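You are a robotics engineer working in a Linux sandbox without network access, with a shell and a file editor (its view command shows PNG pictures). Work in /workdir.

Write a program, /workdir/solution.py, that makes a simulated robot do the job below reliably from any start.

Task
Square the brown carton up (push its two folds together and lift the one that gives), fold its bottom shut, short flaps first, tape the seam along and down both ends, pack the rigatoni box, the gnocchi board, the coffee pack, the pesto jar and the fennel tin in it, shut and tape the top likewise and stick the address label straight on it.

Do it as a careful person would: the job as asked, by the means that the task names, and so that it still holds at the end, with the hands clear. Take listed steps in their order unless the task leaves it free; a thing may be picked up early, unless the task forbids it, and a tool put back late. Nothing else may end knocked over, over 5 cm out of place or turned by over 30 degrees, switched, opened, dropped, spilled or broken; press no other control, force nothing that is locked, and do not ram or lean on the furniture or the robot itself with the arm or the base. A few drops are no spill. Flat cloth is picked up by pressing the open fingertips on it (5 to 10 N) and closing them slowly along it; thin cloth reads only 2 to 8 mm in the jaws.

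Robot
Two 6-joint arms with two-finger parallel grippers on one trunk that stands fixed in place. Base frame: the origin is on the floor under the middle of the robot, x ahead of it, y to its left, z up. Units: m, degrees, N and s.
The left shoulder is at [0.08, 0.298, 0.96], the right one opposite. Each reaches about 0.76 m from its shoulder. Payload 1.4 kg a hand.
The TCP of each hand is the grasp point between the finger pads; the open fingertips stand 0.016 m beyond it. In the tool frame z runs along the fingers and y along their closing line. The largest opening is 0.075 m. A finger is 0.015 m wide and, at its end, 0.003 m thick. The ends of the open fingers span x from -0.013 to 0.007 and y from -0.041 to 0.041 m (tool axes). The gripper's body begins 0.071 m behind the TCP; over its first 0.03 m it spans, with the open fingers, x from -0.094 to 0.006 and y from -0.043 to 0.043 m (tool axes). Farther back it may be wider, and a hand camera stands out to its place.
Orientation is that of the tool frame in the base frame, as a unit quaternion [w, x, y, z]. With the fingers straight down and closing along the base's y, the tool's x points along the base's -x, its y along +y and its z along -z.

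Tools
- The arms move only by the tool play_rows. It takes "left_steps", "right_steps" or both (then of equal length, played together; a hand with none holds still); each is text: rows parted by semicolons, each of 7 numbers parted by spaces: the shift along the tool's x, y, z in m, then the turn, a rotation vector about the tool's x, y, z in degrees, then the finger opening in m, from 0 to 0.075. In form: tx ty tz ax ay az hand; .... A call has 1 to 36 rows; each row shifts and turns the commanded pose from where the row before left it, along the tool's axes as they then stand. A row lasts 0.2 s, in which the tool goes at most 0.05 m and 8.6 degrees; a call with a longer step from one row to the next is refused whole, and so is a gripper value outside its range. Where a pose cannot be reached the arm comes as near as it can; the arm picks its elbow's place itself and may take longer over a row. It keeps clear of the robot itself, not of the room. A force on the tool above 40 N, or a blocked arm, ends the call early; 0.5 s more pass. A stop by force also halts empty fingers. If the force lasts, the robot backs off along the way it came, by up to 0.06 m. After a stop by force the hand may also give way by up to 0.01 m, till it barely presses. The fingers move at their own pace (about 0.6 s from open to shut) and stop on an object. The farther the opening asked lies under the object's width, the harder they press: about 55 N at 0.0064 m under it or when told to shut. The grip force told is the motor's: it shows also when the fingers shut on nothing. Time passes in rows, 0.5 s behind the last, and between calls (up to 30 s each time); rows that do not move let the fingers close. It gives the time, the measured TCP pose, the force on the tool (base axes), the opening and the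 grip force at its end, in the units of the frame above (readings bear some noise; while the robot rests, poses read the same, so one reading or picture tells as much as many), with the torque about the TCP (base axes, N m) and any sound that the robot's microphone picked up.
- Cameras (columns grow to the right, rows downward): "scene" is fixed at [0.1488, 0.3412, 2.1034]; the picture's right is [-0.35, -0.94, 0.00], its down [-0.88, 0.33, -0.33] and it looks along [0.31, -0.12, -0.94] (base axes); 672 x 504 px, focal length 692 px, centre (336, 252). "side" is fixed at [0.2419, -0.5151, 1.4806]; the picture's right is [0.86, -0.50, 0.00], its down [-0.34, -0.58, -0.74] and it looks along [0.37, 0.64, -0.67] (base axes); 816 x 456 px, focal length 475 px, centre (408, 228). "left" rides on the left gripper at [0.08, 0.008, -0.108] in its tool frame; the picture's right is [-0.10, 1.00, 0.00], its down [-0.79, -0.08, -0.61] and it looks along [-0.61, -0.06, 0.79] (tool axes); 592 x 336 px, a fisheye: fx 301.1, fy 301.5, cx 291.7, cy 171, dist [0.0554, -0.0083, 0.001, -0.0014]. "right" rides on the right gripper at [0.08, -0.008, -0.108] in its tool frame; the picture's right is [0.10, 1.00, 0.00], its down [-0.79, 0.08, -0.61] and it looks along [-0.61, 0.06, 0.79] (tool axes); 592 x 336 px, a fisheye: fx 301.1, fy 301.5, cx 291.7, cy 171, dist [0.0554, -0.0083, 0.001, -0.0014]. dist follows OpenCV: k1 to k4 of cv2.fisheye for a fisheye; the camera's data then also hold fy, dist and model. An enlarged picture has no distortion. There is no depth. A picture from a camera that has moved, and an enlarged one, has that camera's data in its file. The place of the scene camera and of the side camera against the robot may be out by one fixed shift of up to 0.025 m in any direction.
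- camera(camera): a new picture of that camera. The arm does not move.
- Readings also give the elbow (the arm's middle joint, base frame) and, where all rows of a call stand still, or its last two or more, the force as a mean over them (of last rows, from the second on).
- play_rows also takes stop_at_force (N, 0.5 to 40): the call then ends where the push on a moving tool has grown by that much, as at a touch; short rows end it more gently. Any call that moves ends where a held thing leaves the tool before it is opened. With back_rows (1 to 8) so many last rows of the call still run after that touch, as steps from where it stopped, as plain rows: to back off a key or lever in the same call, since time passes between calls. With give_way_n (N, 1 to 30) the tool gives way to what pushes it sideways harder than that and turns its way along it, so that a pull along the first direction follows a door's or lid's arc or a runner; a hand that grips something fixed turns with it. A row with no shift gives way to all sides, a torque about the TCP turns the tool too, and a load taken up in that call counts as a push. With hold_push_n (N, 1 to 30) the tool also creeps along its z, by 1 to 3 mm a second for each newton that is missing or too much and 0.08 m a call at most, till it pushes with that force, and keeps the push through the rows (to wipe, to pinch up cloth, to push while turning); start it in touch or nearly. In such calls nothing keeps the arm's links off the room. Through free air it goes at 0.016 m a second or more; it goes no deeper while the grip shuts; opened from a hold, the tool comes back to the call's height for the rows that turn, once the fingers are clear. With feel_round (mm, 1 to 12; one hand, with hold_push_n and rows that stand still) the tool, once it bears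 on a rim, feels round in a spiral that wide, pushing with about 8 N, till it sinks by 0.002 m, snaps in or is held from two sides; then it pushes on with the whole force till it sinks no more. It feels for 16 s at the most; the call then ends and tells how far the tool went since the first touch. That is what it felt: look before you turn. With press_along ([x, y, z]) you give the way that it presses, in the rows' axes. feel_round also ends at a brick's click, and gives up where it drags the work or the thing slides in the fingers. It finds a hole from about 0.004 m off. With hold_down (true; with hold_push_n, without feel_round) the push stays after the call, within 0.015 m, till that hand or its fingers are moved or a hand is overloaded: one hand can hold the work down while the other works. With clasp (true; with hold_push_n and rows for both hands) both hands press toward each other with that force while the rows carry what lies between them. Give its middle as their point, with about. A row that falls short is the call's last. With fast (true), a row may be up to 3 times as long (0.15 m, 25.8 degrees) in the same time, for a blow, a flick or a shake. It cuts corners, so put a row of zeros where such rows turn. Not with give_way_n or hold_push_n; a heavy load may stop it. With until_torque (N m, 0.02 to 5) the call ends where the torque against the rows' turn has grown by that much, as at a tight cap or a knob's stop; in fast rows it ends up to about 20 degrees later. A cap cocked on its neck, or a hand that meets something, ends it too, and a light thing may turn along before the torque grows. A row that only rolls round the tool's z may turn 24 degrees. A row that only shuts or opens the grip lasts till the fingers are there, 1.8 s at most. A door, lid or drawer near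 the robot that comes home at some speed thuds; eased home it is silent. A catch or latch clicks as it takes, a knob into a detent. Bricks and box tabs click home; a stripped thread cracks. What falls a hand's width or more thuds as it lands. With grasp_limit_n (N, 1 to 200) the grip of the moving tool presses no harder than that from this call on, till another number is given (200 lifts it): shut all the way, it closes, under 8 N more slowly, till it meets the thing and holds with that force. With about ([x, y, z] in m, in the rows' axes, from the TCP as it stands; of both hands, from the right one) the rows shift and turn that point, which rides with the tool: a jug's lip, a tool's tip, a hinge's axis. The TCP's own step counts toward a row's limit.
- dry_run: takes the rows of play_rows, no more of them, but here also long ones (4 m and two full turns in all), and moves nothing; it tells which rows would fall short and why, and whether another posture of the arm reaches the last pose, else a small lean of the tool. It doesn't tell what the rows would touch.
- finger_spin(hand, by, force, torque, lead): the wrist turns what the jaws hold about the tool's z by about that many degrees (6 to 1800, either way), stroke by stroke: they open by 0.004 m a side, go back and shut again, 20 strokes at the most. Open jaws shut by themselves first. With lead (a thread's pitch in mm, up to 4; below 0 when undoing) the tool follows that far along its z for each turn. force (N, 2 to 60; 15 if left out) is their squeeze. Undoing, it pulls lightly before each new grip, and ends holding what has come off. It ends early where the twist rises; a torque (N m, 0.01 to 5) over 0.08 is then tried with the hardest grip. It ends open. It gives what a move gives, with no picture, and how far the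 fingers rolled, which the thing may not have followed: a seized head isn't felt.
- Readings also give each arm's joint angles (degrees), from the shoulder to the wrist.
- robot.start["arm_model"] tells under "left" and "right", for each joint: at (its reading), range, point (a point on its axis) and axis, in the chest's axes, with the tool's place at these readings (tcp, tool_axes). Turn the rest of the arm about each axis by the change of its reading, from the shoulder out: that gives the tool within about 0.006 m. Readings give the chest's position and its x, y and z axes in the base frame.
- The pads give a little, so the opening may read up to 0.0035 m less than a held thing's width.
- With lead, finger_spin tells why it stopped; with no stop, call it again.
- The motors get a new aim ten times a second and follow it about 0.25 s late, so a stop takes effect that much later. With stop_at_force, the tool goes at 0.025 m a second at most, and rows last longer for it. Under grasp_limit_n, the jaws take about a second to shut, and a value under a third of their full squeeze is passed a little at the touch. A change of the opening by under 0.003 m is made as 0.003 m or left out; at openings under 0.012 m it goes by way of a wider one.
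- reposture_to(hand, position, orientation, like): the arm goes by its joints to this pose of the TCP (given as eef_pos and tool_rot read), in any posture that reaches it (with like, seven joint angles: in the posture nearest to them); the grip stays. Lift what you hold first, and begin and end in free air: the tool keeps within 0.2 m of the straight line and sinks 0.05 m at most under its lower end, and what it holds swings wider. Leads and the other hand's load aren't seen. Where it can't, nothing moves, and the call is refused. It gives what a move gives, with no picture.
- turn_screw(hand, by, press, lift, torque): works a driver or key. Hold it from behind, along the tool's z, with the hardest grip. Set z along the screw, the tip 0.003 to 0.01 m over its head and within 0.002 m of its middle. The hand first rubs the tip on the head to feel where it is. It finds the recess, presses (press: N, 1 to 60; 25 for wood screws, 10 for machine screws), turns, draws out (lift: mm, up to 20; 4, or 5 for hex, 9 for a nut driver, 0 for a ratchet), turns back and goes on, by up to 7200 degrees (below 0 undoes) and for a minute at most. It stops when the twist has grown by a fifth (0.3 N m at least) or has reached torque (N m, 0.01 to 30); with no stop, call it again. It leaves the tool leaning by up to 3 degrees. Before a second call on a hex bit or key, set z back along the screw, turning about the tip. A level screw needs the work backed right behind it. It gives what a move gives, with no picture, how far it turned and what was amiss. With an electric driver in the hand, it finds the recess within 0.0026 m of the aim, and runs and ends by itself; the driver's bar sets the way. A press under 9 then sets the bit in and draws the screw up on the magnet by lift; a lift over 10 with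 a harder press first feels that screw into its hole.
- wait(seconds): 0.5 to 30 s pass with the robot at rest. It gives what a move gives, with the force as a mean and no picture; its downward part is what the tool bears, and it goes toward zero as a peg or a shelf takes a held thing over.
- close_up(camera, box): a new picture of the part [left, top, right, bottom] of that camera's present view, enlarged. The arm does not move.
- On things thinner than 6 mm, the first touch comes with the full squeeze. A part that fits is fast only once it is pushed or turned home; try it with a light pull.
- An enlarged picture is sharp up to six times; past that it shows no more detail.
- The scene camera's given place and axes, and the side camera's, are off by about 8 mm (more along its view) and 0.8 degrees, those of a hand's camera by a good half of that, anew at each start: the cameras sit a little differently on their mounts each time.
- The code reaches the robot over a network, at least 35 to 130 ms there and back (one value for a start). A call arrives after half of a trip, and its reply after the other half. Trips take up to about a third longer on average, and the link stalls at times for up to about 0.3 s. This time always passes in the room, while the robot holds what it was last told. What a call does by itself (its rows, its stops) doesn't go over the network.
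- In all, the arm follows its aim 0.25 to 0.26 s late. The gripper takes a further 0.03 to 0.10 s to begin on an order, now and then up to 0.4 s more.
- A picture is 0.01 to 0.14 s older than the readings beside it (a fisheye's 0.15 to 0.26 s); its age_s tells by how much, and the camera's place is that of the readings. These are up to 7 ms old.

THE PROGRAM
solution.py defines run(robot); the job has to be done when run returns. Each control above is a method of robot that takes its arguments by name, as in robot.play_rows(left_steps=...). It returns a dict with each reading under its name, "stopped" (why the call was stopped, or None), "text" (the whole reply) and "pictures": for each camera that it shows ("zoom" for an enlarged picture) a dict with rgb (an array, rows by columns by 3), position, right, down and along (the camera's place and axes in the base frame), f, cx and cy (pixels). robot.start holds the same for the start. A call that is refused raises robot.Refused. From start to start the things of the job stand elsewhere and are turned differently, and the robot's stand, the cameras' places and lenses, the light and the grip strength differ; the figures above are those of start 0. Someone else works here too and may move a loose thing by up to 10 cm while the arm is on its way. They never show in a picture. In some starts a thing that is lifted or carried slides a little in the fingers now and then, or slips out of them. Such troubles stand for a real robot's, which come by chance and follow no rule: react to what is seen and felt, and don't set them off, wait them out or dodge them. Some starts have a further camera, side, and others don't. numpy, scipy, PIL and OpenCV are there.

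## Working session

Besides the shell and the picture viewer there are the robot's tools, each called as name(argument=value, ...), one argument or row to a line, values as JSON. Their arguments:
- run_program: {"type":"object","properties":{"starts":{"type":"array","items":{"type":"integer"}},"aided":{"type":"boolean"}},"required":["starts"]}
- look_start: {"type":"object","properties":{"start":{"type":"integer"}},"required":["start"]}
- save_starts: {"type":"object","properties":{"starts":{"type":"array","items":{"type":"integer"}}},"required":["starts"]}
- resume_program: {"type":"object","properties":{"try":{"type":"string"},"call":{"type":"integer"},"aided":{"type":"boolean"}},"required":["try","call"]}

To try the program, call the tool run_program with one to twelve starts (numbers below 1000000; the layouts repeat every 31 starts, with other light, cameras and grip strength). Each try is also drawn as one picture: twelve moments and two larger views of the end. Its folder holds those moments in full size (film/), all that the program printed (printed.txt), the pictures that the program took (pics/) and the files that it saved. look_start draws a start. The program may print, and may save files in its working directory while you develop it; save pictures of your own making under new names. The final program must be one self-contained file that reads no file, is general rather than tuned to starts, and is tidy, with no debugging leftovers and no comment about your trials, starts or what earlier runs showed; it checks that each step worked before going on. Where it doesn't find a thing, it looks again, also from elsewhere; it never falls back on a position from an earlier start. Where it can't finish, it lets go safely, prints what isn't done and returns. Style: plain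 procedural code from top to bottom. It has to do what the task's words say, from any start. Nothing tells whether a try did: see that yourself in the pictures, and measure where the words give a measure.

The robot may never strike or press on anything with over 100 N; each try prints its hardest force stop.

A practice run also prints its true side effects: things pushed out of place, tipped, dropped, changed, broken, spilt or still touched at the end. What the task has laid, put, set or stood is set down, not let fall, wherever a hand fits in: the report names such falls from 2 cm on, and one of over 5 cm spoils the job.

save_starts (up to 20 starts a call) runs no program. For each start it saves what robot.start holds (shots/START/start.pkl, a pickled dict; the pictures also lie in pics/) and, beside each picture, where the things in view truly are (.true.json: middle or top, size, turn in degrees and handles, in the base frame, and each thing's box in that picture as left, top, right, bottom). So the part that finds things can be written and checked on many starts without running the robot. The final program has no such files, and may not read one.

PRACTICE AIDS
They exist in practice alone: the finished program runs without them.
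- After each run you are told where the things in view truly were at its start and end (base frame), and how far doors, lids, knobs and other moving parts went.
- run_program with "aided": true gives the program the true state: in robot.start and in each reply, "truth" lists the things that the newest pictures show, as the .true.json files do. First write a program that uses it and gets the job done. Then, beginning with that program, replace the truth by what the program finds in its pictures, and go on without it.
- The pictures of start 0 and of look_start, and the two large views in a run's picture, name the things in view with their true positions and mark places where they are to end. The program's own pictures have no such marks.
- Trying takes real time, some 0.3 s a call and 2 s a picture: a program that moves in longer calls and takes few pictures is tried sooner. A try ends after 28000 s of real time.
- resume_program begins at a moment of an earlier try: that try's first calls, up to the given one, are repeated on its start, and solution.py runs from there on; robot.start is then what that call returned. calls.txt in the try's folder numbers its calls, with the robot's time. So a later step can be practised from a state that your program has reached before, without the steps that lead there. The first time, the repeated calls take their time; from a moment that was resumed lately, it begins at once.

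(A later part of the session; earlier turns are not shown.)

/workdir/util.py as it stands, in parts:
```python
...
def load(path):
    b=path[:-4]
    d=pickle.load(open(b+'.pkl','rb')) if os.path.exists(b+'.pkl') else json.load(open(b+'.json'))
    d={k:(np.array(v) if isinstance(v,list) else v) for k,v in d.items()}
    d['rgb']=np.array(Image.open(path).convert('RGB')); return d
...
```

```bash
cd /workdir; cat job.py; cat dev.py x.py build.py
```

```text
HALF_LONG, HALF_WIDE, WALL, FLAP = 0.1215, 0.0865, 0.111, 0.086
OTHER = {"left": "right", "right": "left"}
Box = namedtuple("Box", "c F")


def sin(a):
    return np.sin(np.radians(a))


def cos(a):
    return np.cos(np.radians(a))


def ramp(a, xs, ys):
    return float(np.interp(a, xs, ys))


def both(pairs):
    return {h: [pair[h] for pair in pairs] for h in SIDE}


def on(box, across, along, up):
    return box.c + box.F @ vec(across, along, up)


def drawn_back(way, by):
    return Way(way.p - by * way.R @ Z, way.R, way.grip)


def on_short_flaps(box, angle, off=0.0):
    """Both hands, with open fingers on the outside of the short flaps."""
    along, up = HALF_LONG - 0.05 * sin(angle) + (0.007 + off) * cos(angle), 0.05 * cos(angle) + 0.003 * sin(angle) - 0.0035
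    return {h: tip(on(box, 0, s * along, up), box.F @ tool(-90 * s, ramp(angle, [60, 120], [32, 20])), 0.06)
            for h, s in SIDE.items()}


def astride(box, lean, gap, up, along=0.085, down=0.0):
    """Both hands astride the ends of the far long flap, with their inner fingertips over the short flaps."""
    L = box.F @ ry(-lean)
    return {h: tip(on(box, HALF_WIDE - 0.037 - 0.2 * max(up, 0), s * along, up) + (gap / 2 + 0.0015) * L @ X,
                   L @ tool(-90 * s, 60), gap, -down * Z) for h, s in SIDE.items()}


def on_long_flap(box, hand, angle, radius, along, off=0.0, push=ZERO):
    """The shut fingers on the outside of a long flap: the left hand's on the near one, the right's on the far one."""
    s = SIDE[hand]
    across = HALF_WIDE - radius * sin(angle) + (0.006 + off) * cos(angle)
    return tip(on(box, -s * across, along, radius * cos(angle) + (0.004 + off) * sin(angle)),
               box.F @ ry(-15) @ tool(-90 * s, 45), 0, box.F @ push)


def fold_short_flaps(box):
    play(both([on_short_flaps(box, 0, 0.05), on_short_flaps(box, 0, 0.015)]))
    for angles in (range(0, 91, 15), (60, 30), range(45, 121, 15)):
        play(both([on_short_flaps(box, a) for a in angles]), step=0.015, rest=1)
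    play(both([on_short_flaps(box, a) for a in range(105, -1, -15)]), step=0.025)


def lean_far_flap(box):
    """Holds the short flaps down and bends the far flap over them, so that it keeps them down."""
    play(both([astride(box, 25, 0.075, 0.075, 0.18), astride(box, 15, 0.075, 0.05, 0.14)]))
    play(both([astride(box, 15, 0.075, 0.035, 0.105), astride(box, 15, 0.075, 0.018, 0.09, 3),
               astride(box, 15, 0.075, -0.006, down=9)]), step=0.01, rest=1)
    peek('in')
    play(both([astride(box, lean, gap, ramp(lean, [15, 72], [-0.006, 0.002]), down=9)
               for lean, gap in ((30, 0.07), (45, 0.06), (60, 0.045), (66, 0.033), (70, 0.022), (72, 0.0125))]),
         step=0.006, swing=4, rest=2)
    peek('lean'); mark('lean')
    call("wait", seconds=8)
    play(both([astride(box, 70, 0.025, 0.002, down=7), astride(box, 64, 0.045, 0.001, down=5),
               astride(box, 55, 0.075, 0.0, down=3), astride(box, 50, 0.075, 0.014)]), step=0.006, swing=4, rest=1)
    peek('open')
    play(both([astride(box, 50, 0.075, 0.018, 0.14), astride(box, 45, 0.075, 0.06, 0.2)]), step=0.02)
    peek('out'); mark('out')


def flap_way(box, hand, angle, newtons=0.0, off=0.0):
    push = newtons * vec(SIDE[hand] * cos(angle), 0, -sin(angle))
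    return on_long_flap(box, hand, angle, ramp(angle, [30, 90], [0.068, 0.054]), ramp(angle, [30, 90], [0, 0.015]) * SIDE[hand], off, push)


def press_long_flap(box, hand, backing):
    """Bends a long flap flat, always pushing square to it, while the other hand holds the carton at its waypoint."""
    s, other = SIDE[hand], OTHER[hand]
    for _ in range(12):
        across, _, up = (contact(hand) - box.c) @ box.F
        angle = np.degrees(np.arctan2(HALF_WIDE + s * across + 0.004, up - 0.004))
        if angle > 83:
            break
        normal = box.F @ vec(s * cos(angle + 5), 0, -sin(angle + 5))
        push = np.clip(effort(hand) @ normal, 3, 14) * normal
        log(hand, 'angle %.0f r %.3f push %.1f' % (angle, np.hypot(HALF_WIDE + s * across, up), np.linalg.norm(push)))
        play({hand: [flap_way(box, hand, min(angle + 14, 90))._replace(push=push)],
              other: [backing._replace(push=backing.push - 0.7 * push * vec(1, 1, 0))]}, step=0.008)
    play({hand: [flap_way(box, hand, 90, 16)], other: [backing]}, step=0.01, rest=1)
    return angle > 83


def fold_long_flaps(box):
    """Presses the far flap flat while the left hand backs the carton, then the near flap."""
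    play({"left": [on_long_flap(box, "left", 0, 0.06, 0.17, 0.03)] + [on_long_flap(box, "left", 0, 0.012, 0, off) for off in (0.025, 0.001)],
          "right": [on_long_flap(box, "right", 30, 0.08, -0.16, 0.035)] + [flap_way(box, "right", 30, 0, off) for off in (0.03, 0.005)]})
    press_long_flap(box, "right", S.cmd["left"])
    peek('far'); mark('far')
    play({"left": [on_long_flap(box, "left", 0, 0.012, 0, 0.015), flap_way(box, "left", 0, 0, 0.015), flap_way(box, "left", 0)]})
    press_long_flap(box, "left", S.cmd["right"])
    peek('near'); mark('near')
    call("wait", seconds=8)
    play(both([{h: flap_way(box, h, *at) for h in SIDE} for at in ((88, 8), (72, 4), (55, 0), (45, 0, 0.015))]
              + [{h: on_long_flap(box, h, 45, 0.08, 0.18 * s, 0.04) for h, s in SIDE.items()}]), step=0.02)
    peek('free'); mark('folded')


def clasping(middle, F, pitch, half, newtons=0.0):
    """Both hands, with shut fingers against the short walls."""
    return {h: tip(middle + F @ vec(0, s * half, 0), F @ ry(-pitch) @ rx(-s * 30) @ DOWN, 0, -s * newtons * F @ Y)
            for h, s in SIDE.items()}


def heading(F):
    return np.degrees(np.arctan2(F[1, 0], F[0, 0]))


def shift_carton(box, goal, pitch=52):
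    """Takes the carton between both hands and stands it at another place, turned."""
    a, b = box.c - 0.05 * Z, goal.c - 0.05 * Z
    play(both([clasping(a + 0.08 * Z, box.F, pitch, 0.18), clasping(a, box.F, pitch, 0.145)]))
    play(both([clasping(a, box.F, pitch, 0.124), clasping(a, box.F, pitch, 0.124, 7)]), step=0.007, rest=2)
    peek('clasp')
    play(both([clasping(a + t * (b - a) + 0.015 * Z, box.F @ rz(t * heading(box.F.T @ goal.F)), pitch, 0.124, 7)
               for t in np.linspace(0, 1, 8)]), step=0.012, swing=5)
    play(both([clasping(b - 0.002 * Z, goal.F, pitch, 0.124, 7)]), step=0.006, rest=1)
    peek('turned')
    play(both([clasping(b, goal.F, pitch, 0.124), clasping(b, goal.F, pitch, 0.15), clasping(b + 0.08 * Z, goal.F, pitch + 10, 0.16)]), step=0.015)
    mark('turned')


ROLLER, ROLL_MIDDLE, HANDLE, GUN_MASS = 0.012, vec(-0.106, 0.06, 0), vec(-0.2, 0.036, -0.003), vec(-0.12, 0.045, 0)
GUN_GRASP = tool(180, -20)


def at_handle(roll, yaw, hand_yaw, up=0.0, grip=None):
    return Way(roll + rz(yaw) @ (HANDLE - ROLL_MIDDLE) + up * Z, rz(hand_yaw) @ GUN_GRASP, grip)


def gun_yaw_in_reach(roll, yaw):
    while solve_arm("right", *at_handle(roll, yaw, yaw)[:2])[0][5] > 112:
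        yaw += 1
    return yaw


def fetch_gun(roll, yaw):
    """Swings the handle round to where the wrist can take it, grips it and lifts the gun."""
    held = gun_yaw_in_reach(roll, yaw)
    play({"right": swing_path("right", at_handle(roll, yaw, held - 3, 0.2, 0.07))
          + [at_handle(roll, yaw, held - 3, up) for up in (0.05, 0)]}, rest=1)
    play({"right": [at_handle(roll, (yaw + held) / 2, held, 0, 0.05), at_handle(roll, held, held, 0, 0.035),
                    at_handle(roll, held, held, 0, 0)]}, step=0.008, rest=4)
    S.gun = GUN_GRASP.T
    S.point["right"] = -S.gun @ HANDLE
    S.load["right"] = (4.8, S.point["right"] + S.gun @ GUN_MASS)
    play({"right": [at_handle(roll, held, held, 0.05)]}, step=0.012)
    play({"right": [at_handle(roll, held, held, 0.24)]})
    return held


def return_gun(roll, yaw, held):
    play({"right": swing_path("right", at_handle(roll, held, held, 0.24)) + [at_handle(roll, held, held, 0.04)]}, step=0.02, swing=5)
    play({"right": [at_handle(roll, held, held, 0.0)]}, step=0.008, rest=1)
    S.point["right"], S.load["right"] = TIP, (0.0, ZERO)
    play({"right": [at_handle(roll, held, held, 0, 0.03), at_handle(roll, (yaw + held) / 2, held, 0, 0.04),
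                    at_handle(roll, yaw - 4, held - 3, 0, 0.05), at_handle(roll, yaw, held - 3, 0, 0.07)]}, step=0.008, rest=1)
    play({"right": [at_handle(roll, yaw, held - 3, 0.05), at_handle(roll, yaw, held, 0.22)]})


def gun_way(box, along, up, slope, forward=0.0, down=0.0):
    """The roller's middle over the seam, with the handle raised by slope from the way that the tape is laid."""
    nose = box.F @ vec(0, -cos(slope), -sin(slope))
    axle = -box.F @ X
    R = np.column_stack([nose, np.cross(axle, nose), axle]) @ S.gun.T
    return Way(on(box, 0, along, up) - R @ S.point["right"], R, None, box.F @ vec(0, forward, -down))


def across_seam(box, up, grip, newtons=0.0):
    return tip(on(box, 0, 0.085, up), box.F @ tool(-90, 40), grip, -newtons * Z)


def beside_seam(box, up, newtons=0.0, forward=0.0):
    return tip(on(box, 0.064, 0, up), tool(-95, 65), 0, box.F @ vec(0, forward, -newtons))


def roller_along(box):
    return ((contact("right") - box.c) @ box.F)[1]


def hold_flaps(box):
    play({"left": [across_seam(box, 0.1, 0.07), across_seam(box, 0.06, 0.07)]})
    play({"left": [across_seam(box, 0.04, 0.07), across_seam(box, 0.02, 0.06, 10), across_seam(box, 0.003, 0.045, 20)]}, step=0.01, rest=2)


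def lay_tape(box):
    """Rolls the tape up the right wall, along the seam and down the left wall, and cuts it."""
    end, top = HALF_LONG + ROLLER, ROLLER + 0.0016
    play({"right": swing_path("right", gun_way(box, -0.09, top + 0.035, 90))}, step=0.03, swing=6)
    drop = feel("right", gun_way(box, -0.09, top + 0.012, 90), -Z)
    log('drop', drop)
    S.point["right"] = S.point["right"] + (0.012 - drop) * S.gun @ X
    play({"right": [gun_way(box, -0.09, top + 0.012, 90), gun_way(box, -end - 0.02, top + 0.01, 95),
                    gun_way(box, -end - 0.02, -0.058, 98)]}, step=0.015)
    peek('ready'); mark('ready')
    play({"right": [gun_way(box, -end, -0.058, 98), gun_way(box, -end, -0.058, 98, 8)]}, step=0.008, rest=1)
    S.into = box.F @ Y
    guide("right", [gun_way(box, roller_along(box), up, 98, 8) for up in (-0.05, -0.025, -0.008)], step=0.008)
    peek('wall')
    edge = roller_along(box)
    log('edge', edge + end)
    box = box._replace(c=on(box, 0, edge + end, 0))
    play({"right": [gun_way(box, -end, -0.004, 98, 3), gun_way(box, -end + 0.003, top, 98, 1.5),
                    gun_way(box, -end + 0.017, top + 0.002, 98, 2)]}, step=0.005)
    guide("right", [gun_way(box, along, top, 98, 0, 8) for along in (-end + 0.02, -0.09, -0.04, 0.015)], step=0.012)
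    peek('half'); mark('half')
    play({"left": [across_seam(box, 0.003, 0.045), across_seam(box, 0.04, 0.045), drawn_back(across_seam(box, 0.05, 0), 0.06),
                   beside_seam(box, 0.08)._replace(p=beside_seam(box, 0.08).p + 0.18 * Y)]}, step=0.025)
    guide("right", [gun_way(box, along, top, slope, 0, 8) for along, slope in
                    ((0.04, 85), (0.065, 70), (0.088, 55), (0.108, 43))], step=0.012, swing=5)
    peek('top'); mark('top')
    play({"left": [beside_seam(box, 0.04), beside_seam(box, 0.012)]})
    play({"left": [beside_seam(box, 0.004), beside_seam(box, 0.004, 22)]}, step=0.01)
    play({"right": [gun_way(box, 0.11, top + 0.001, 42, 1), gun_way(box, end + 0.007, top - 0.002, 42, 1),
                    gun_way(box, end + 0.007, -0.011, 42, 0, 1)]}, step=0.006, rest=1)
    peek('over')
    play({"left": [beside_seam(box, 0.004, 22, 4)], "right": [gun_way(box, end, -0.012, 42, -8, 1)]}, step=0.007, rest=1)
    log('far wall', roller_along(box) - end)
    S.into = -box.F @ Y
    guide("right", [gun_way(box, roller_along(box), up, 42, -8) for up in (-0.02, -0.04, -0.06)], step=0.008)
    peek('down'); mark('down')
    return box

import time, pickle, base64, zlib
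from PIL import Image
np.set_printoptions(precision=4, suppress=True, linewidth=200)
NC=[0]
def log(*a):
    with open('log.txt','a') as f: print(*a,file=f)
_call=call
def call(tool,**args):
    t=time.time()
    r=_call(tool,**args); NC[0]+=1
    with open('trace.txt','a') as f:
        s='%d %s t=%s real=%.1f '%(NC[0],tool,S.last['time_s'],time.time()-t)+str({k:v for k,v in args.items() if not k.endswith('_steps')})
        for h in SIDE:
            if h+'_steps' in args:
                p,R=pose(h); s+='\n    %s cmd %s err %s rot %s ff %s F %s w %.4f q %s'%(h[0],contact(h,S.cmd[h]).round(3),((contact(h)-contact(h,S.cmd[h]))*1000).round(0),turn_of(R@S.cmd[h][1].T).round(0),S.cmd[h].push.round(0),force(h).round(0),width(h),S.last[h+'_joint angles'])
        extra=[l for l in r['text'].split('\n') if not l.startswith(('left_','right_','chest','time_s','right joints allow','left joints allow','stops so far'))]
        if tool not in('camera','close_up') and (extra or r['stopped']): s+='\n    !! %s %s'%(r['stopped'],extra)
        print(s,file=f)
    if 'truth' in r: TRUTH.update({t['name']:t for t in r['truth']})
    return r
def plain(v):
    if isinstance(v,tuple) and hasattr(v,'_fields'): return ('NT',type(v).__name__,tuple(v))
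    if isinstance(v,dict): return {k:plain(x) for k,x in v.items()}
    return v
def unplain(v):
    if isinstance(v,tuple) and len(v)==3 and isinstance(v[0],str) and v[0]=='NT': return globals()[v[1]](*v[2])
    if isinstance(v,dict): return {k:unplain(x) for k,x in v.items()}
    return v
def snapshot():
    if not PICS0: PICS0.update({k:dict(v,rgb=np.zeros(v['rgb'].shape[:2]+(0,),np.uint8)) for k,v in S.robot.start['pictures'].items() if k in('scene','side')})
    d={k:plain(v) for k,v in S.__dict__.items() if k not in('robot','last')}
    return NC[0],d,PICS0,TRUTH
_play=play
def play(*a,**k):
    r=_play(*a,**k)
    with open('states.pkl','ab') as f: pickle.dump(snapshot(),f)
    if not r and STRICT[0]: peek('STOP'); raise SystemError('stopped')
    return r
STRICT=[True]
TRUTH={}
def save(pic,name):
    Image.fromarray(np.ascontiguousarray(pic['rgb'])).save(name+'.png')
    pickle.dump({k:v for k,v in pic.items() if k!='rgb'},open(name+'.pkl','wb'))
def shot(name,cam,P=None,half=0.2):
    snapshot(); full=PICS0.get(cam)
    if P is None:
        p=call('camera',camera=cam)['pictures'][cam]
    else:
        if cam in SIDE: full=call('camera',camera=cam)['pictures'][cam]
        u,v=project(full,P); r=half*full['f']/np.linalg.norm(P-full['position']); H,W=full['rgb'].shape[:2]
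        p=call('close_up',camera=cam,box=[int(max(0,u-r)),int(max(0,v-r*H/W)),int(min(W,u+r)),int(min(H,v+r*H/W))])['pictures']['zoom']
    save(p,name); return p
PICS0={}
def mark(name):
    pickle.dump(snapshot(),open('mark_%s.pkl'%name,'wb')); log('MARK',name,'call',NC[0],'t',S.last['time_s'])
def restore(robot):
    n,d,p,t=pickle.loads(zlib.decompress(base64.b64decode(RESUME)))
    NC[0]=n; S.__dict__.update(unplain(d)); PICS0.update(p); TRUTH.update(t); S.robot=robot
    S.last=robot.start
    if 'left_eef_pos' not in S.last: call('wait',seconds=0.5)
def angles(tag=''):
    log(tag,' '.join('%s=%.1f'%(''.join(w[0] for w in n.split()[2:]),t['now']) for n,t in sorted(TRUTH.items()) if 'now' in t), {k:TRUTH['brown carton'].get(k) for k in('centre','yaw','tilt')} if 'brown carton' in TRUTH else '')
def cal9():
    S.offsets={'left':vec(-0.2,0.3,0.1,0.35,0.75,-1.2),'right':vec(0,0.4,0.0,0.4,0.7,-1.2)}
_eased=eased
def eased(hand,p,R,spare=3.0):
    p1,R1=_eased(hand,p,R,spare); d=np.linalg.norm(turn_of(R1@R.T)); e=np.linalg.norm(p1-p)*1000
    if d+e>2 and d+e>WARNED.get((hand,NC[0]),0)+6: WARNED[hand,NC[0]]=d+e; log('EASED',hand,'call',NC[0]+1,p,solve_arm(hand,p,R)[0].round(0),'%.0fdeg %.0fmm'%(d,e))
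    return p1,R1
WARNED={}
def look(n,c=vec(0.41,-0.07,0.88),half=0.40):
    shot(n,'side',c,half); angles(n)
PEEK=[None]; NP=[0]
def peek(n):
    NP[0]+=1
    if PEEK[0] is None or n in PEEK[0]: look('p%02d_%s'%(NP[0],n))
def hands(c,pitch,F,half,f=0,be=30):
    return {h:tip(c+F@vec(0,s*half,0),F@ry(-pitch)@rx(-s*be)@DOWN,0,-s*f*F@Y) for h,s in SIDE.items()}
I=np.eye(3)
def gun():
    g=TRUTH.get('red tape gun',{}); log('gun',{k:g.get(k) for k in('centre','yaw','tilt')},'w',width('right'),'F',force('right'),'M',S.last['right_moment'],'FL',force('left'),[k for k in TRUTH if 'tape' in k])
GP=vec(-0.2,0.036,-0.003); GR=tool(180,-20)
Gt=GR.T; Ot=-GR.T@GP
def true_box(near=0):
    """from the flap pivots of the newest truth"""
    TRUTH.clear(); call('camera',camera='scene')
    if sum('flap' in k for k in TRUTH)<6: call('camera',camera='side')
    P={k.split()[2]+k.split()[3][0]:vec(*t['pivot']) for k,t in TRUTH.items() if k.endswith('flap')}
    hi=max('bt',key=lambda e: np.mean([p[2] for k,p in P.items() if k[-1]==e] or [0]))
    def get(n):
        if n+hi in P: return P[n+hi]
        o=P.get(n+('b' if hi=='t' else 't')); return None if o is None else o+0.111*Z
    f,b,l,r=[get(n) for n in('front','back','left','right')]
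    ax=[vec(*t['axis']) for k,t in TRUTH.items() if k.endswith('flap') and k.split()[2] in('front','back')][0]
    a=np.degrees(np.arctan2(ax[1],ax[0]))-90 if l is None or r is None else None
    a=np.degrees(np.arctan2(ax[1],ax[0]))-90; a=near+wrap(2*(a-near))/2
    c=(f+b)/2 if f is not None and b is not None else (l+r)/2+0.004*Z
    log('box',c,round(a,1),hi); return Box(c,rz(a))
def anchor(hand,way):
    p,R=command(hand,way); q=Rot.from_matrix(R).as_quat()
    r=call('reposture_to',hand=hand,position=[float(v) for v in p],orientation=[float(q[3]),float(q[0]),float(q[1]),float(q[2])])
    S.sent[hand],S.cmd[hand]=(p,R),way._replace(grip=S.cmd[hand].grip)
    pp,RR=pose(hand); log('anchor',hand,((pp-way.p)*1000).round(1),turn_of(RR@way.R.T).round(1),S.last['time_s'],r['text'][-300:] if r['stopped'] else '')
import sys,base64,zlib,pickle,os,glob
# usage: build.py exp.py [run markname|call]
parts=open('parts.txt').read().split()
s=''.join(open(f).read() for f in parts)+open('dev.py').read()
if len(sys.argv)>2:
    d=glob.glob('runs/%03d_*'%int(sys.argv[2].split('_')[0]))
    d=[x for x in d if '_' not in sys.argv[2] or x.endswith('start'+sys.argv[2].split('_')[1])][0]
    if sys.argv[3].isdigit():
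        f=open(d+'/states.pkl','rb'); st=None
        while True:
            try: x=pickle.load(f)
            except EOFError: break
            if x[0]<=int(sys.argv[3]): st=x
        b=pickle.dumps(st)
    else: b=open(d+'/mark_%s.pkl'%sys.argv[3],'rb').read()
    s+='RESUME=%r\n'%base64.b64encode(zlib.compress(b)).decode(); print('resume',d,'at call',pickle.loads(b)[0])
s+=open('x.py').read()+open(sys.argv[1]).read()
compile(s,'solution.py','exec'); open('solution.py','w').write(s)
```

```bash
cd /workdir; cat e11.py e12.py e23.py e24.py; cat rs.sh tr.sh; ls
```

```text
def look(n,c=vec(0.41,-0.05,0.86)):
    shot(n,'side',c,0.40); angles(n)
def sin(a): return np.sin(np.radians(a))
def cos(a): return np.cos(np.radians(a))
def ramp(a,xs,ys): return float(np.interp(a,xs,ys))
def square(C):
    def L(a,f):
        shift=ramp(a,[65,95],[0,0.03])
        tl=ramp(a,[60,95],[12,38])
        return tip(C+vec(0,0.127-shift,ramp(a,[50,65],[0.001,0.007])),rx(-tl)@DOWN,0,-f*Y-ramp(a,[40,60],[4,0])*Z*(f>0))
    def Rr(a,f,up=0.006):
        s,c=sin(a),cos(a); shift=ramp(a,[65,95],[0,0.03])
        el=np.degrees(np.arctan2(0.17*s,0.24+0.17*c)); R=ry(-12*min(1,a/60))@rx(ramp(a,[40,100],[-8,-30]))@DOWN
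        fold=C+vec(0,-0.12-0.173*c-0.003*s-shift,0.003+0.173*s-0.003*c*(a>60))
        depth=ramp(a,[0,35,90,135],[0.006-up,0.012,0.016,0.026])
        return tip(fold+R@vec(0,-0.003-depth*0.16,depth),R,0,f*(rx(-el)@Y))
    l,r=L(2,0),Rr(2,0,0)
    play({'left':[(l.p+0.01*Y+0.06*Z,l.R,0),(l.p+0.004*Y+0.006*Z,l.R,0)],'right':[(r.p-0.012*Y+0.06*Z,r.R,0),(r.p-0.012*Y,r.R,0)]},step=0.025,rest=1)
    play({'left':[L(2,0.01)]},step=0.006)
    play({'left':[L(2,4),L(2,14),L(2,28)],'right':[Rr(2,5,0),Rr(2,14,0.002),Rr(2,28,0.010)]},step=0.008,rest=1)
    look('a0')
    arc=[(10,22),(20,16),(35,10),(50,8),(60,6),(70,5),(80,5),(90,4),(100,4)]
    play({'left':[L(a,f) for a,f in arc],'right':[Rr(a,f) for a,f in arc]},step=0.012,rest=1)
    look('a1'); mark('hundred')
    p,R=S.cmd['left'][:2]
    back=lambda k: Way(p-k*R@Z+0.5*k*Y,R)
    play({'left':[back(0.01),back(0.06),back(0.15)],'right':[Rr(104,3),Rr(110,3),Rr(116,3)]},step=0.015)
    look('a2')
    play({'right':[Rr(a,3) for a in (125,130,136,138)]},step=0.015,rest=5)
    look('a3')
    play({'right':[Rr(a,0) for a in range(130,59,-10)]},step=0.025,rest=1)
    look('a4'); mark('free')
def run(robot):
    begin(robot); cal9()
    C=vec(0.41,-0.045,0.74)
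    square(C)
def run(robot):
    restore(robot)
    c=vec(0.409-0.03,-0.069,0.828)
    play(both([hands(c+0.08*Z,30,I,0.19),hands(c,62,I,0.14)]),rest=1)
    look('b0'); mark('pre')
    play(both([hands(c,62,I,0.123),hands(c,62,I,0.123,7)]),step=0.006,rest=2)
    log('gap',tip_at('left')-tip_at('right'),force('left'),force('right')); look('b1')
    top=vec(0.42,-0.04,0.74+0.1415+0.03)
    play(both([hands(c+0.06*Z,55,I,0.123,7),hands(top+0.045*Z,30,I,0.123,7),hands(top+0.035*Z,-5,I,0.123,7)]),step=0.015,swing=5,rest=2)
    log('gap',tip_at('left')-tip_at('right'),force('left'),force('right')); look('b2'); mark('hang')
    play(both([hands(top,-5,I,0.123,7)]),step=0.008,rest=2); look('b3')
    play(both([hands(top,-5,I,0.123),hands(top,10,I,0.16)]),step=0.01,rest=2); look('b4'); mark('stand')
def run(robot):
    restore(robot); box=Box(vec(0.422,-0.0385,0.937),rz(4.6))
    play(both([astride(box, 50, 0.075, 0.018, 0.14), astride(box, 45, 0.075, 0.06, 0.2)]), step=0.02)
    box=true_box()
    fold_long_flaps(box); true_box()
def run(robot):
    restore(robot); PEEK[0]=('wall','half','top','over','down','c0','c52','c62','c72','c82','up','back','STOP'); box=true_box()
    shift_carton(box,Box(vec(0.42,-0.12,box.c[2]),rz(48)))
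    play({'left':[tip(vec(0.33,0.15,1.08),tool(-42,40),0.07)]})
    roll=vec(0.589,-0.493,0.769)+rz(10)@ROLL_MIDDLE
    S.held=fetch_gun(roll,10); log('held',S.held); gun(); mark('gun')
    box=true_box(48); hold_flaps(box); mark('hold')
    S.box=box=lay_tape(box)
    end=0.1335; e=roller_along(box); log('e',e)
    play({'right':[gun_way(box,e,-0.062,42,-2),gun_way(box,e+0.006,-0.066,42)]},step=0.006); peek('c0')
    for al,off,up in ((52,0.008,-0.068),(62,0.012,-0.07),(72,0.015,-0.072),(82,0.018,-0.074),(82,0.03,-0.09)):
        play({'right':[gun_way(box,e+off,up,al)]},step=0.006,swing=4); peek('c%d'%al)
    play({'left':[beside_seam(box,0.004),beside_seam(box,0.05),drawn_back(beside_seam(box,0.05),0.15)]})
    play({'right':[gun_way(box,e+0.04,-0.03,70),gun_way(box,e+0.04,0.06,60)]}); peek('up'); mark('cut')
    shot('left1','left'); shot('right1','right')
    return_gun(roll,10,S.held); gun(); peek('back'); shot('scene1','scene',box.c,0.3); mark('back')
#!/bin/bash
# summary of last run + montage: rs.sh ntrace cols scale [glob]
cd /workdir; ./sh.sh ${1:-0} | grep -v play_rows | sed "s/'centre': //; s/'yaw': //; s/'tilt': //; s/ [lrbf]tf=-\?[01]\.[0-9]//g; s/ bw=[0-9.]*//; s/ rw=[0-9.]*//" | cut -c1-170
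R=$(python3 -c "from util import *;print(last())"); python3 mont.py v/m.png ${2:-4} s=${3:-0.6} $R/${4:-p[0-9]*.png}
#!/bin/bash
# compact trace: tr.sh from to [rundir]
R=${3:-$(python3 -c "from util import *;print(last())")}
awk -v a=$1 -v b=$2 '/^[0-9]/{p=($1>=a && $1<=b)} p' $R/trace.txt | sed 's/ q \[.*//; s/{}//; s/ real=[0-9.]*//' | grep -v 'close_up\|camera' | cut -c1-170 | paste -sd' ' | sed 's/ \([0-9]* \(play_rows\|wait\|reposture_to\)\)/\n\1/g; s/play_rows//g; s/  */ /g; s/\. / /g; s/\.\]/]/g; s/\[ /[/g; s/ ff \[-\?0 -\?0 -\?0\]//g; s/!! None//g'
build.py
cal.pkl
cal.py
col.py
dev.py
e1.py
e10.py
e11.py
e12.py
e13.py
e14.py
e15.py
e16.py
e17.py
e18.py
e19.py
e2.py
e20.py
e21.py
e22.py
e23.py
e24.py
e3.py
e4.py
e5.py
e6.py
e7.py
e8.py
e8b.py
e8c.py
e9.py
gen.py
job.py
kin.py
lay.py
mont.py
mot.py
parts.txt
pics
rs.sh
runs
sh.sh
shots
solution.py
start0
t.py
tab.py
tr.sh
util.py
v
x.py
```

```bash
cd /workdir; cat lay.py util.py mont.py sh.sh col.py; ls shots/9 shots/9/pics; python3 -c "
import json
for t in json.load(open('shots/9/pics/000_scene.true.json')) if isinstance(json.load(open('shots/9/pics/000_scene.true.json')),list) else json.load(open('shots/9/pics/000_scene.true.json')).items(): print(t)
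"
```

```text
from util import *
def things(n):
    f=glob.glob('shots/%d/pics/*.true.json'%n); T={}
    for x in f: T.update({t['name']:t for t in json.load(open(x))['things']})
    if 'brown carton' not in T and 'brown carton inside' in T:
        t=T['brown carton inside']; T['brown carton']={'centre':vec(*t['top'][:2],0.742)+rz(t['yaw']+90)@vec(0.05,0,0),'yaw':t['yaw'],'guess':1}
    return T
def corners(c,yaw,a0,a1,b0,b1):
    R=rz(yaw)[:2,:2]; return np.array([np.array(c[:2])+R@v for v in [(a0,b0),(a1,b0),(a1,b1),(a0,b1)]])
GOODS=['rigatoni box','gnocchi board','coffee pack','pesto jar','fennel tin']
def draw(n,sc=300):
    T=things(n); W,H=int(1.3*sc),int(0.85*sc); im=np.full((H,W,3),255,np.uint8)
    px=lambda P: np.round(np.stack([(0.6-P[...,1])*sc,(0.95-P[...,0])*sc],-1)).astype(np.int32)
    for x in np.arange(0.2,0.91,0.1): cv2.line(im,tuple(px(vec(x,0.6))),tuple(px(vec(x,-0.7))),(225,225,225))
    for y in np.arange(-0.6,0.61,0.1): cv2.line(im,tuple(px(vec(0.1,y))),tuple(px(vec(0.95,y))),(225,225,225) if abs(y)>0.01 else (150,150,150))
    c=T['brown carton']; cv2.fillPoly(im,[px(corners(c['centre'],c['yaw'],-0.12,0.29,-0.142,0.142))],(210,170,120))
    for g in GOODS:
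        if g not in T: continue
        t=T[g]; s=t['size']; cv2.fillPoly(im,[px(corners(t['centre'],t['yaw'],-s[0]/2,s[0]/2,-s[1]/2,s[1]/2))],(0,130,0))
    for g,col in (('red tape gun',(220,0,0)),('address label',(0,0,0))):
        if g not in T: continue
        t=T[g]; s=t['size']; cv2.polylines(im,[px(corners(t['centre'],t['yaw'],-s[0]/2,s[0]/2,-s[1]/2,s[1]/2))],True,col,2)
    cv2.putText(im,str(n),(5,20),0,0.7,(0,0,255),2)
    return im
if __name__=='__main__':
    ims=[draw(n,240) for n in range(31)]; ims+= [np.zeros_like(ims[0])]*4
    wr('v/m.png',np.vstack([np.hstack(ims[5*i:5*i+5]) for i in range(7)]))
import json,pickle,glob,cv2,sys,os
import numpy as np
from PIL import Image
for _f in open('/workdir/parts.txt').read().split(): exec(open('/workdir/'+_f).read())
np.set_printoptions(precision=4, suppress=True, linewidth=200)
def load(path):
    b=path[:-4]
    d=pickle.load(open(b+'.pkl','rb')) if os.path.exists(b+'.pkl') else json.load(open(b+'.json'))
    d={k:(np.array(v) if isinstance(v,list) else v) for k,v in d.items()}
    d['rgb']=np.array(Image.open(path).convert('RGB')); return d
def rect(pic,o,ex,ey,nx,ny,res,grid=0.01):
    """image whose columns run along ex from o, rows along -ey (ey up)"""
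    u,v=np.meshgrid(np.arange(nx),np.arange(ny))
    P=o+u[...,None]*res*ex+(ny-1-v[...,None])*res*ey
    m=project(pic,P).astype(np.float32)
    im=cv2.remap(pic['rgb'],m[...,0],m[...,1],cv2.INTER_LINEAR)
    if grid:
        g=int(round(grid/res))
        for i in range(0,nx,g):
            for j in range(ny-1,-1,-g): cv2.circle(im,(i,j),2 if (i//g)%5==0 and ((ny-1-j)//g)%5==0 else 1,(0,255,0),-1)
    return im
def wr(path,im): Image.fromarray(np.ascontiguousarray(im)).save(path)
def last(): return sorted(glob.glob('/workdir/runs/*'),key=lambda s:int(os.path.basename(s).split('_')[0]))[-1]
import sys
from PIL import Image
out=sys.argv[1]; nc=int(sys.argv[2]); fs=sys.argv[3:]
sc=1.0
if fs[0].startswith('s='): sc=float(fs[0][2:]); fs=fs[1:]
ims=[Image.open(f).convert('RGB') for f in fs]
ims=[i.resize((int(i.width*sc),int(i.height*sc)),Image.LANCZOS) for i in ims]
w=max(i.width for i in ims); h=max(i.height for i in ims)
W=Image.new('RGB',(w*nc,h*((len(ims)+nc-1)//nc)))
for k,i in enumerate(ims): W.paste(i,((k%nc)*w,(k//nc)*h))
W.save(out)
#!/bin/bash
# show last run: log, trace (short)
R=$(python3 -c "from util import *;print(last())"); echo $R; date
cat $R/log.txt 2>/dev/null | cut -c1-260
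if [ "$1" != "" ]; then grep -v 'close_up\|camera' $R/trace.txt | sed 's/ q \[.*//; s/real=[0-9.]* //; s/{}//' | cut -c1-200 | tail -n $1; fi
from util import *
exec(open('x.py').read())
def unproj(pic,u,v,z):
    d=pic['along']+pic['right']*(u-pic['cx'])/pic['f']+pic['down']*(v-pic['cy'])/pic['f']
    return pic['position']+d*(z-pic['position'][2])/d[2]
def seg(a,b,r,n=None):
    n=n or max(2,int(np.linalg.norm(b-a)/0.025)+2)
    r=np.broadcast_to(r,(2,)); t=np.linspace(0,1,n)[:,None]
    return np.hstack([a+t*(b-a),r[0]+t*(r[1]-r[0])])
HAND=np.vstack([seg(vec(-0.044,0,-0.166),vec(-0.044,0,-0.10),0.042),seg(vec(-0.075,0,-0.09),vec(-0.015,0,-0.09),0.04),seg(vec(-0.044,0,-0.06),vec(-0.003,0,0.01),(0.04,0.008)),seg(vec(0.0,0,-0.12),vec(0.08,0,-0.108),(0.01,0.02))])
def balls(hand,p,R):
    q,m=solve_arm(hand,p,R); s,e,pi,w,_,_=arm_points(hand,q)
    H=HAND.copy(); H[:,:3]=p+H[:,:3]@R.T
    return np.vstack([seg(s,e,0.042),seg(e,pi,(0.055,0.04)),seg(pi,w,0.045),H]),m,q
GUN=np.vstack([seg(vec(-0.29,0.036,0),vec(-0.17,0.036,0),0.02),[[-0.106,0.06,0,0.06]],seg(vec(-0.16,0.03,-0.01),vec(-0.01,0.005,0),0.025)])
def gunballs(o,Rg):
    G=GUN.copy(); G[:,:3]=o+G[:,:3]@Rg.T; return G
def gap(A,B): return (np.linalg.norm(A[:,None,:3]-B[None,:,:3],axis=2)-A[:,None,3]-B[None,:,3]).min()
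def boxgap(A,c,F,half):
    d=np.abs((A[:,:3]-c)@F)-half
    return (np.linalg.norm(np.maximum(d,0),axis=1)+np.minimum(d.max(1),0)-A[:,3]).min()
def body(A): return min(boxgap(A[6:] if len(A)>40 else A,vec(0,0,0.86),np.eye(3),vec(0.15,0.44,0.033)),gap(A,seg(vec(-0.05,0,0.9),vec(-0.05,0,1.6),0.025)))
def gunR(az,al,lean=0):
    m=rz(az)@X; f=-(cos(al)*m+sin(al)*Z); u=rz(az)@Y
    return turn(lean*m)@np.array([f,np.cross(u,f),u]).T
if __name__=='__main__':
    pic=load('shots/9/pics/000_scene.png')
    for uv in ((233,468),(672,265),(520,480),(650,337)): print(uv,unproj(pic,*uv,0.893))
shots/9:
pics
start.pkl

shots/9/pics:
000_left.json
000_left.png
000_left.true.json
000_right.json
000_right.png
000_right.true.json
000_scene.json
000_scene.png
000_scene.true.json
000_side.json
000_side.png
000_side.true.json
('time_s', 0.0)
('things', [{'name': 'brown carton', 'centre': [0.41, -0.045, 0.742], 'size': [0.24, 0.111, 0.004], 'yaw': -90.0, 'tilt': 0, 'foot_top_z': [0.74, 0.743]}, {'name': 'rigatoni box', 'centre': [0.591, 0.324, 0.761], 'size': [0.125, 0.052, 0.042], 'yaw': 10.0, 'tilt': 0, 'foot_top_z': [0.74, 0.782], 'box': [177, 195, 236, 264]}, {'name': 'brown carton inside', 'top': [0.36, -0.045, 0.828], 'size': [0.228, 0.158], 'yaw': -90.0}, {'name': 'gnocchi board', 'centre': [0.455, 0.44, 0.748], 'size': [0.12, 0.052, 0.016], 'yaw': 12.0, 'tilt': 0, 'foot_top_z': [0.74, 0.756], 'box': [151, 285, 208, 350]}, {'name': 'coffee pack', 'centre': [0.386, 0.341, 0.76], 'size': [0.085, 0.05, 0.04], 'yaw': -20.0, 'tilt': 0, 'foot_top_z': [0.74, 0.78], 'box': [223, 306, 254, 352]}, {'name': 'pesto jar', 'centre': [0.605, 0.144, 0.766], 'size': [0.05, 0.05, 0.053], 'yaw': 67.0, 'tilt': 0, 'foot_top_z': [0.74, 0.793], 'box': [274, 171, 301, 202]}, {'name': 'fennel tin', 'centre':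 [0.623, 0.008, 0.76], 'size': [0.054, 0.054, 0.04], 'yaw': -145.0, 'tilt': 0, 'foot_top_z': [0.74, 0.78], 'box': [332, 138, 359, 169]}, {'name': 'address label', 'centre': [0.635, -0.3, 0.815], 'size': [0.076, 0.114, 0.0], 'yaw': -90.0, 'tilt': 0, 'foot_top_z': [0.814, 0.816], 'box': [456, 46, 516, 109]}, {'name': 'red tape gun', 'centre': [0.439, -0.466, 0.769], 'size': [0.307, 0.125, 0.058], 'yaw': 10.0, 'tilt': 0, 'foot_top_z': [0.74, 0.798], 'handles': [[0.35, -0.499, 0.769]], 'box': [551, 60, 658, 199]}, {'name': 'brown carton right bottom flap', 'centre': [0.315, -0.25, 0.745], 'handles': [[0.28, -0.223, 0.744]], 'moves': 'turns', 'axis': [0.0, 1.0, -0.03], 'pivot': [0.358, -0.25, 0.745], 'now': -0.0, 'shut_open': [90.0, 0.0]}, {'name': 'brown carton back bottom flap', 'centre': [0.311, -0.215, 0.752], 'handles': [[0.276, -0.254, 0.752]], 'moves': 'turns', 'axis': [0.0, -1.0, 0.0], 'pivot': [0.354, -0.215, 0.752], 'now': 0.0, 'shut_open': [90.0, 0.0], 'box': [451, 205, 575, 291]}, {'name': 'brown carton left bottom flap', 'centre': [0.315, -0.01, 0.749], 'handles': [[0.28, -0.037, 0.75]], 'moves': 'turns', 'axis': [0.0, -1.0, 0.03], 'pivot': [0.358, -0.01, 0.749], 'now': 0.0, 'shut_open': [90.0, 0.0], 'box': [372, 251, 466, 325]}, {'name': 'brown carton right wall', 'centre': [0.41, -0.25, 0.745], 'moves': 'turns', 'axis': [-1.0, 0.0, 0.0], 'pivot': [0.41, -0.165, 0.743], 'now': 2.0, 'shut_open': [90.0, 0.0]}, {'name': 'brown carton left wall', 'centre': [0.41, -0.01, 0.749], 'moves': 'turns', 'axis': [-1.0, 0.0, 0.0], 'pivot': [0.41, -0.095, 0.75], 'now': 2.0, 'shut_open': [90.0, 0.0], 'box': [348, 204, 448, 287]}, {'name': 'brown carton back wall', 'centre': [0.41, -0.215, 0.752], 'moves': 'turns', 'axis': [-1.0, 0.0, 0.0], 'pivot': [0.41, -0.335, 0.75], 'now':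 178.0, 'shut_open': [90.0, 0.0], 'box': [424, 156, 556, 253]}, {'name': 'brown carton front bottom flap', 'centre': [0.311, -0.045, 0.742], 'handles': [[0.276, -0.006, 0.742]], 'moves': 'turns', 'axis': [0.0, 1.0, 0.0], 'pivot': [0.354, -0.045, 0.742], 'now': 0.0, 'shut_open': [90.0, 0.0], 'box': [374, 253, 469, 327]}])
```

View /workdir/start0/pics/000_scene.png

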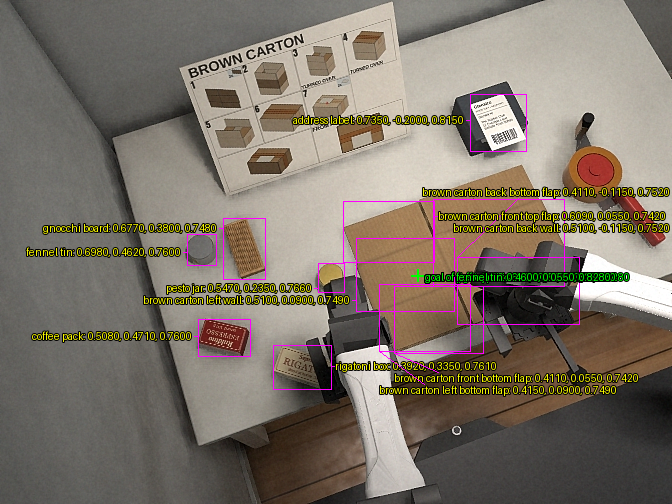

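View /workdir/start0/pics/000_side.png

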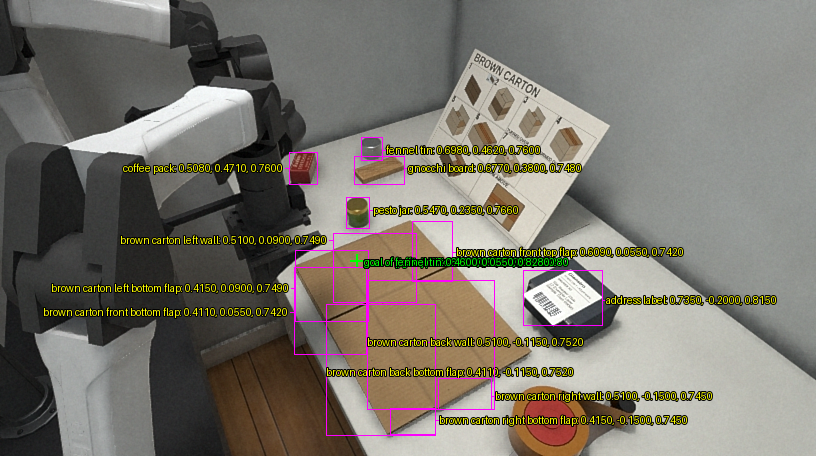

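```bash
cd /workdir; python3 lay.py; cp v/m.png v/lay.png; python3 mont.py v/m.png 4 s=0.6 $(for n in 1 2 3 4 5 6 7 8 9 10 11 12; do echo shots/$n/pics/000_scene.png; done)
```

```text
(no output)
```

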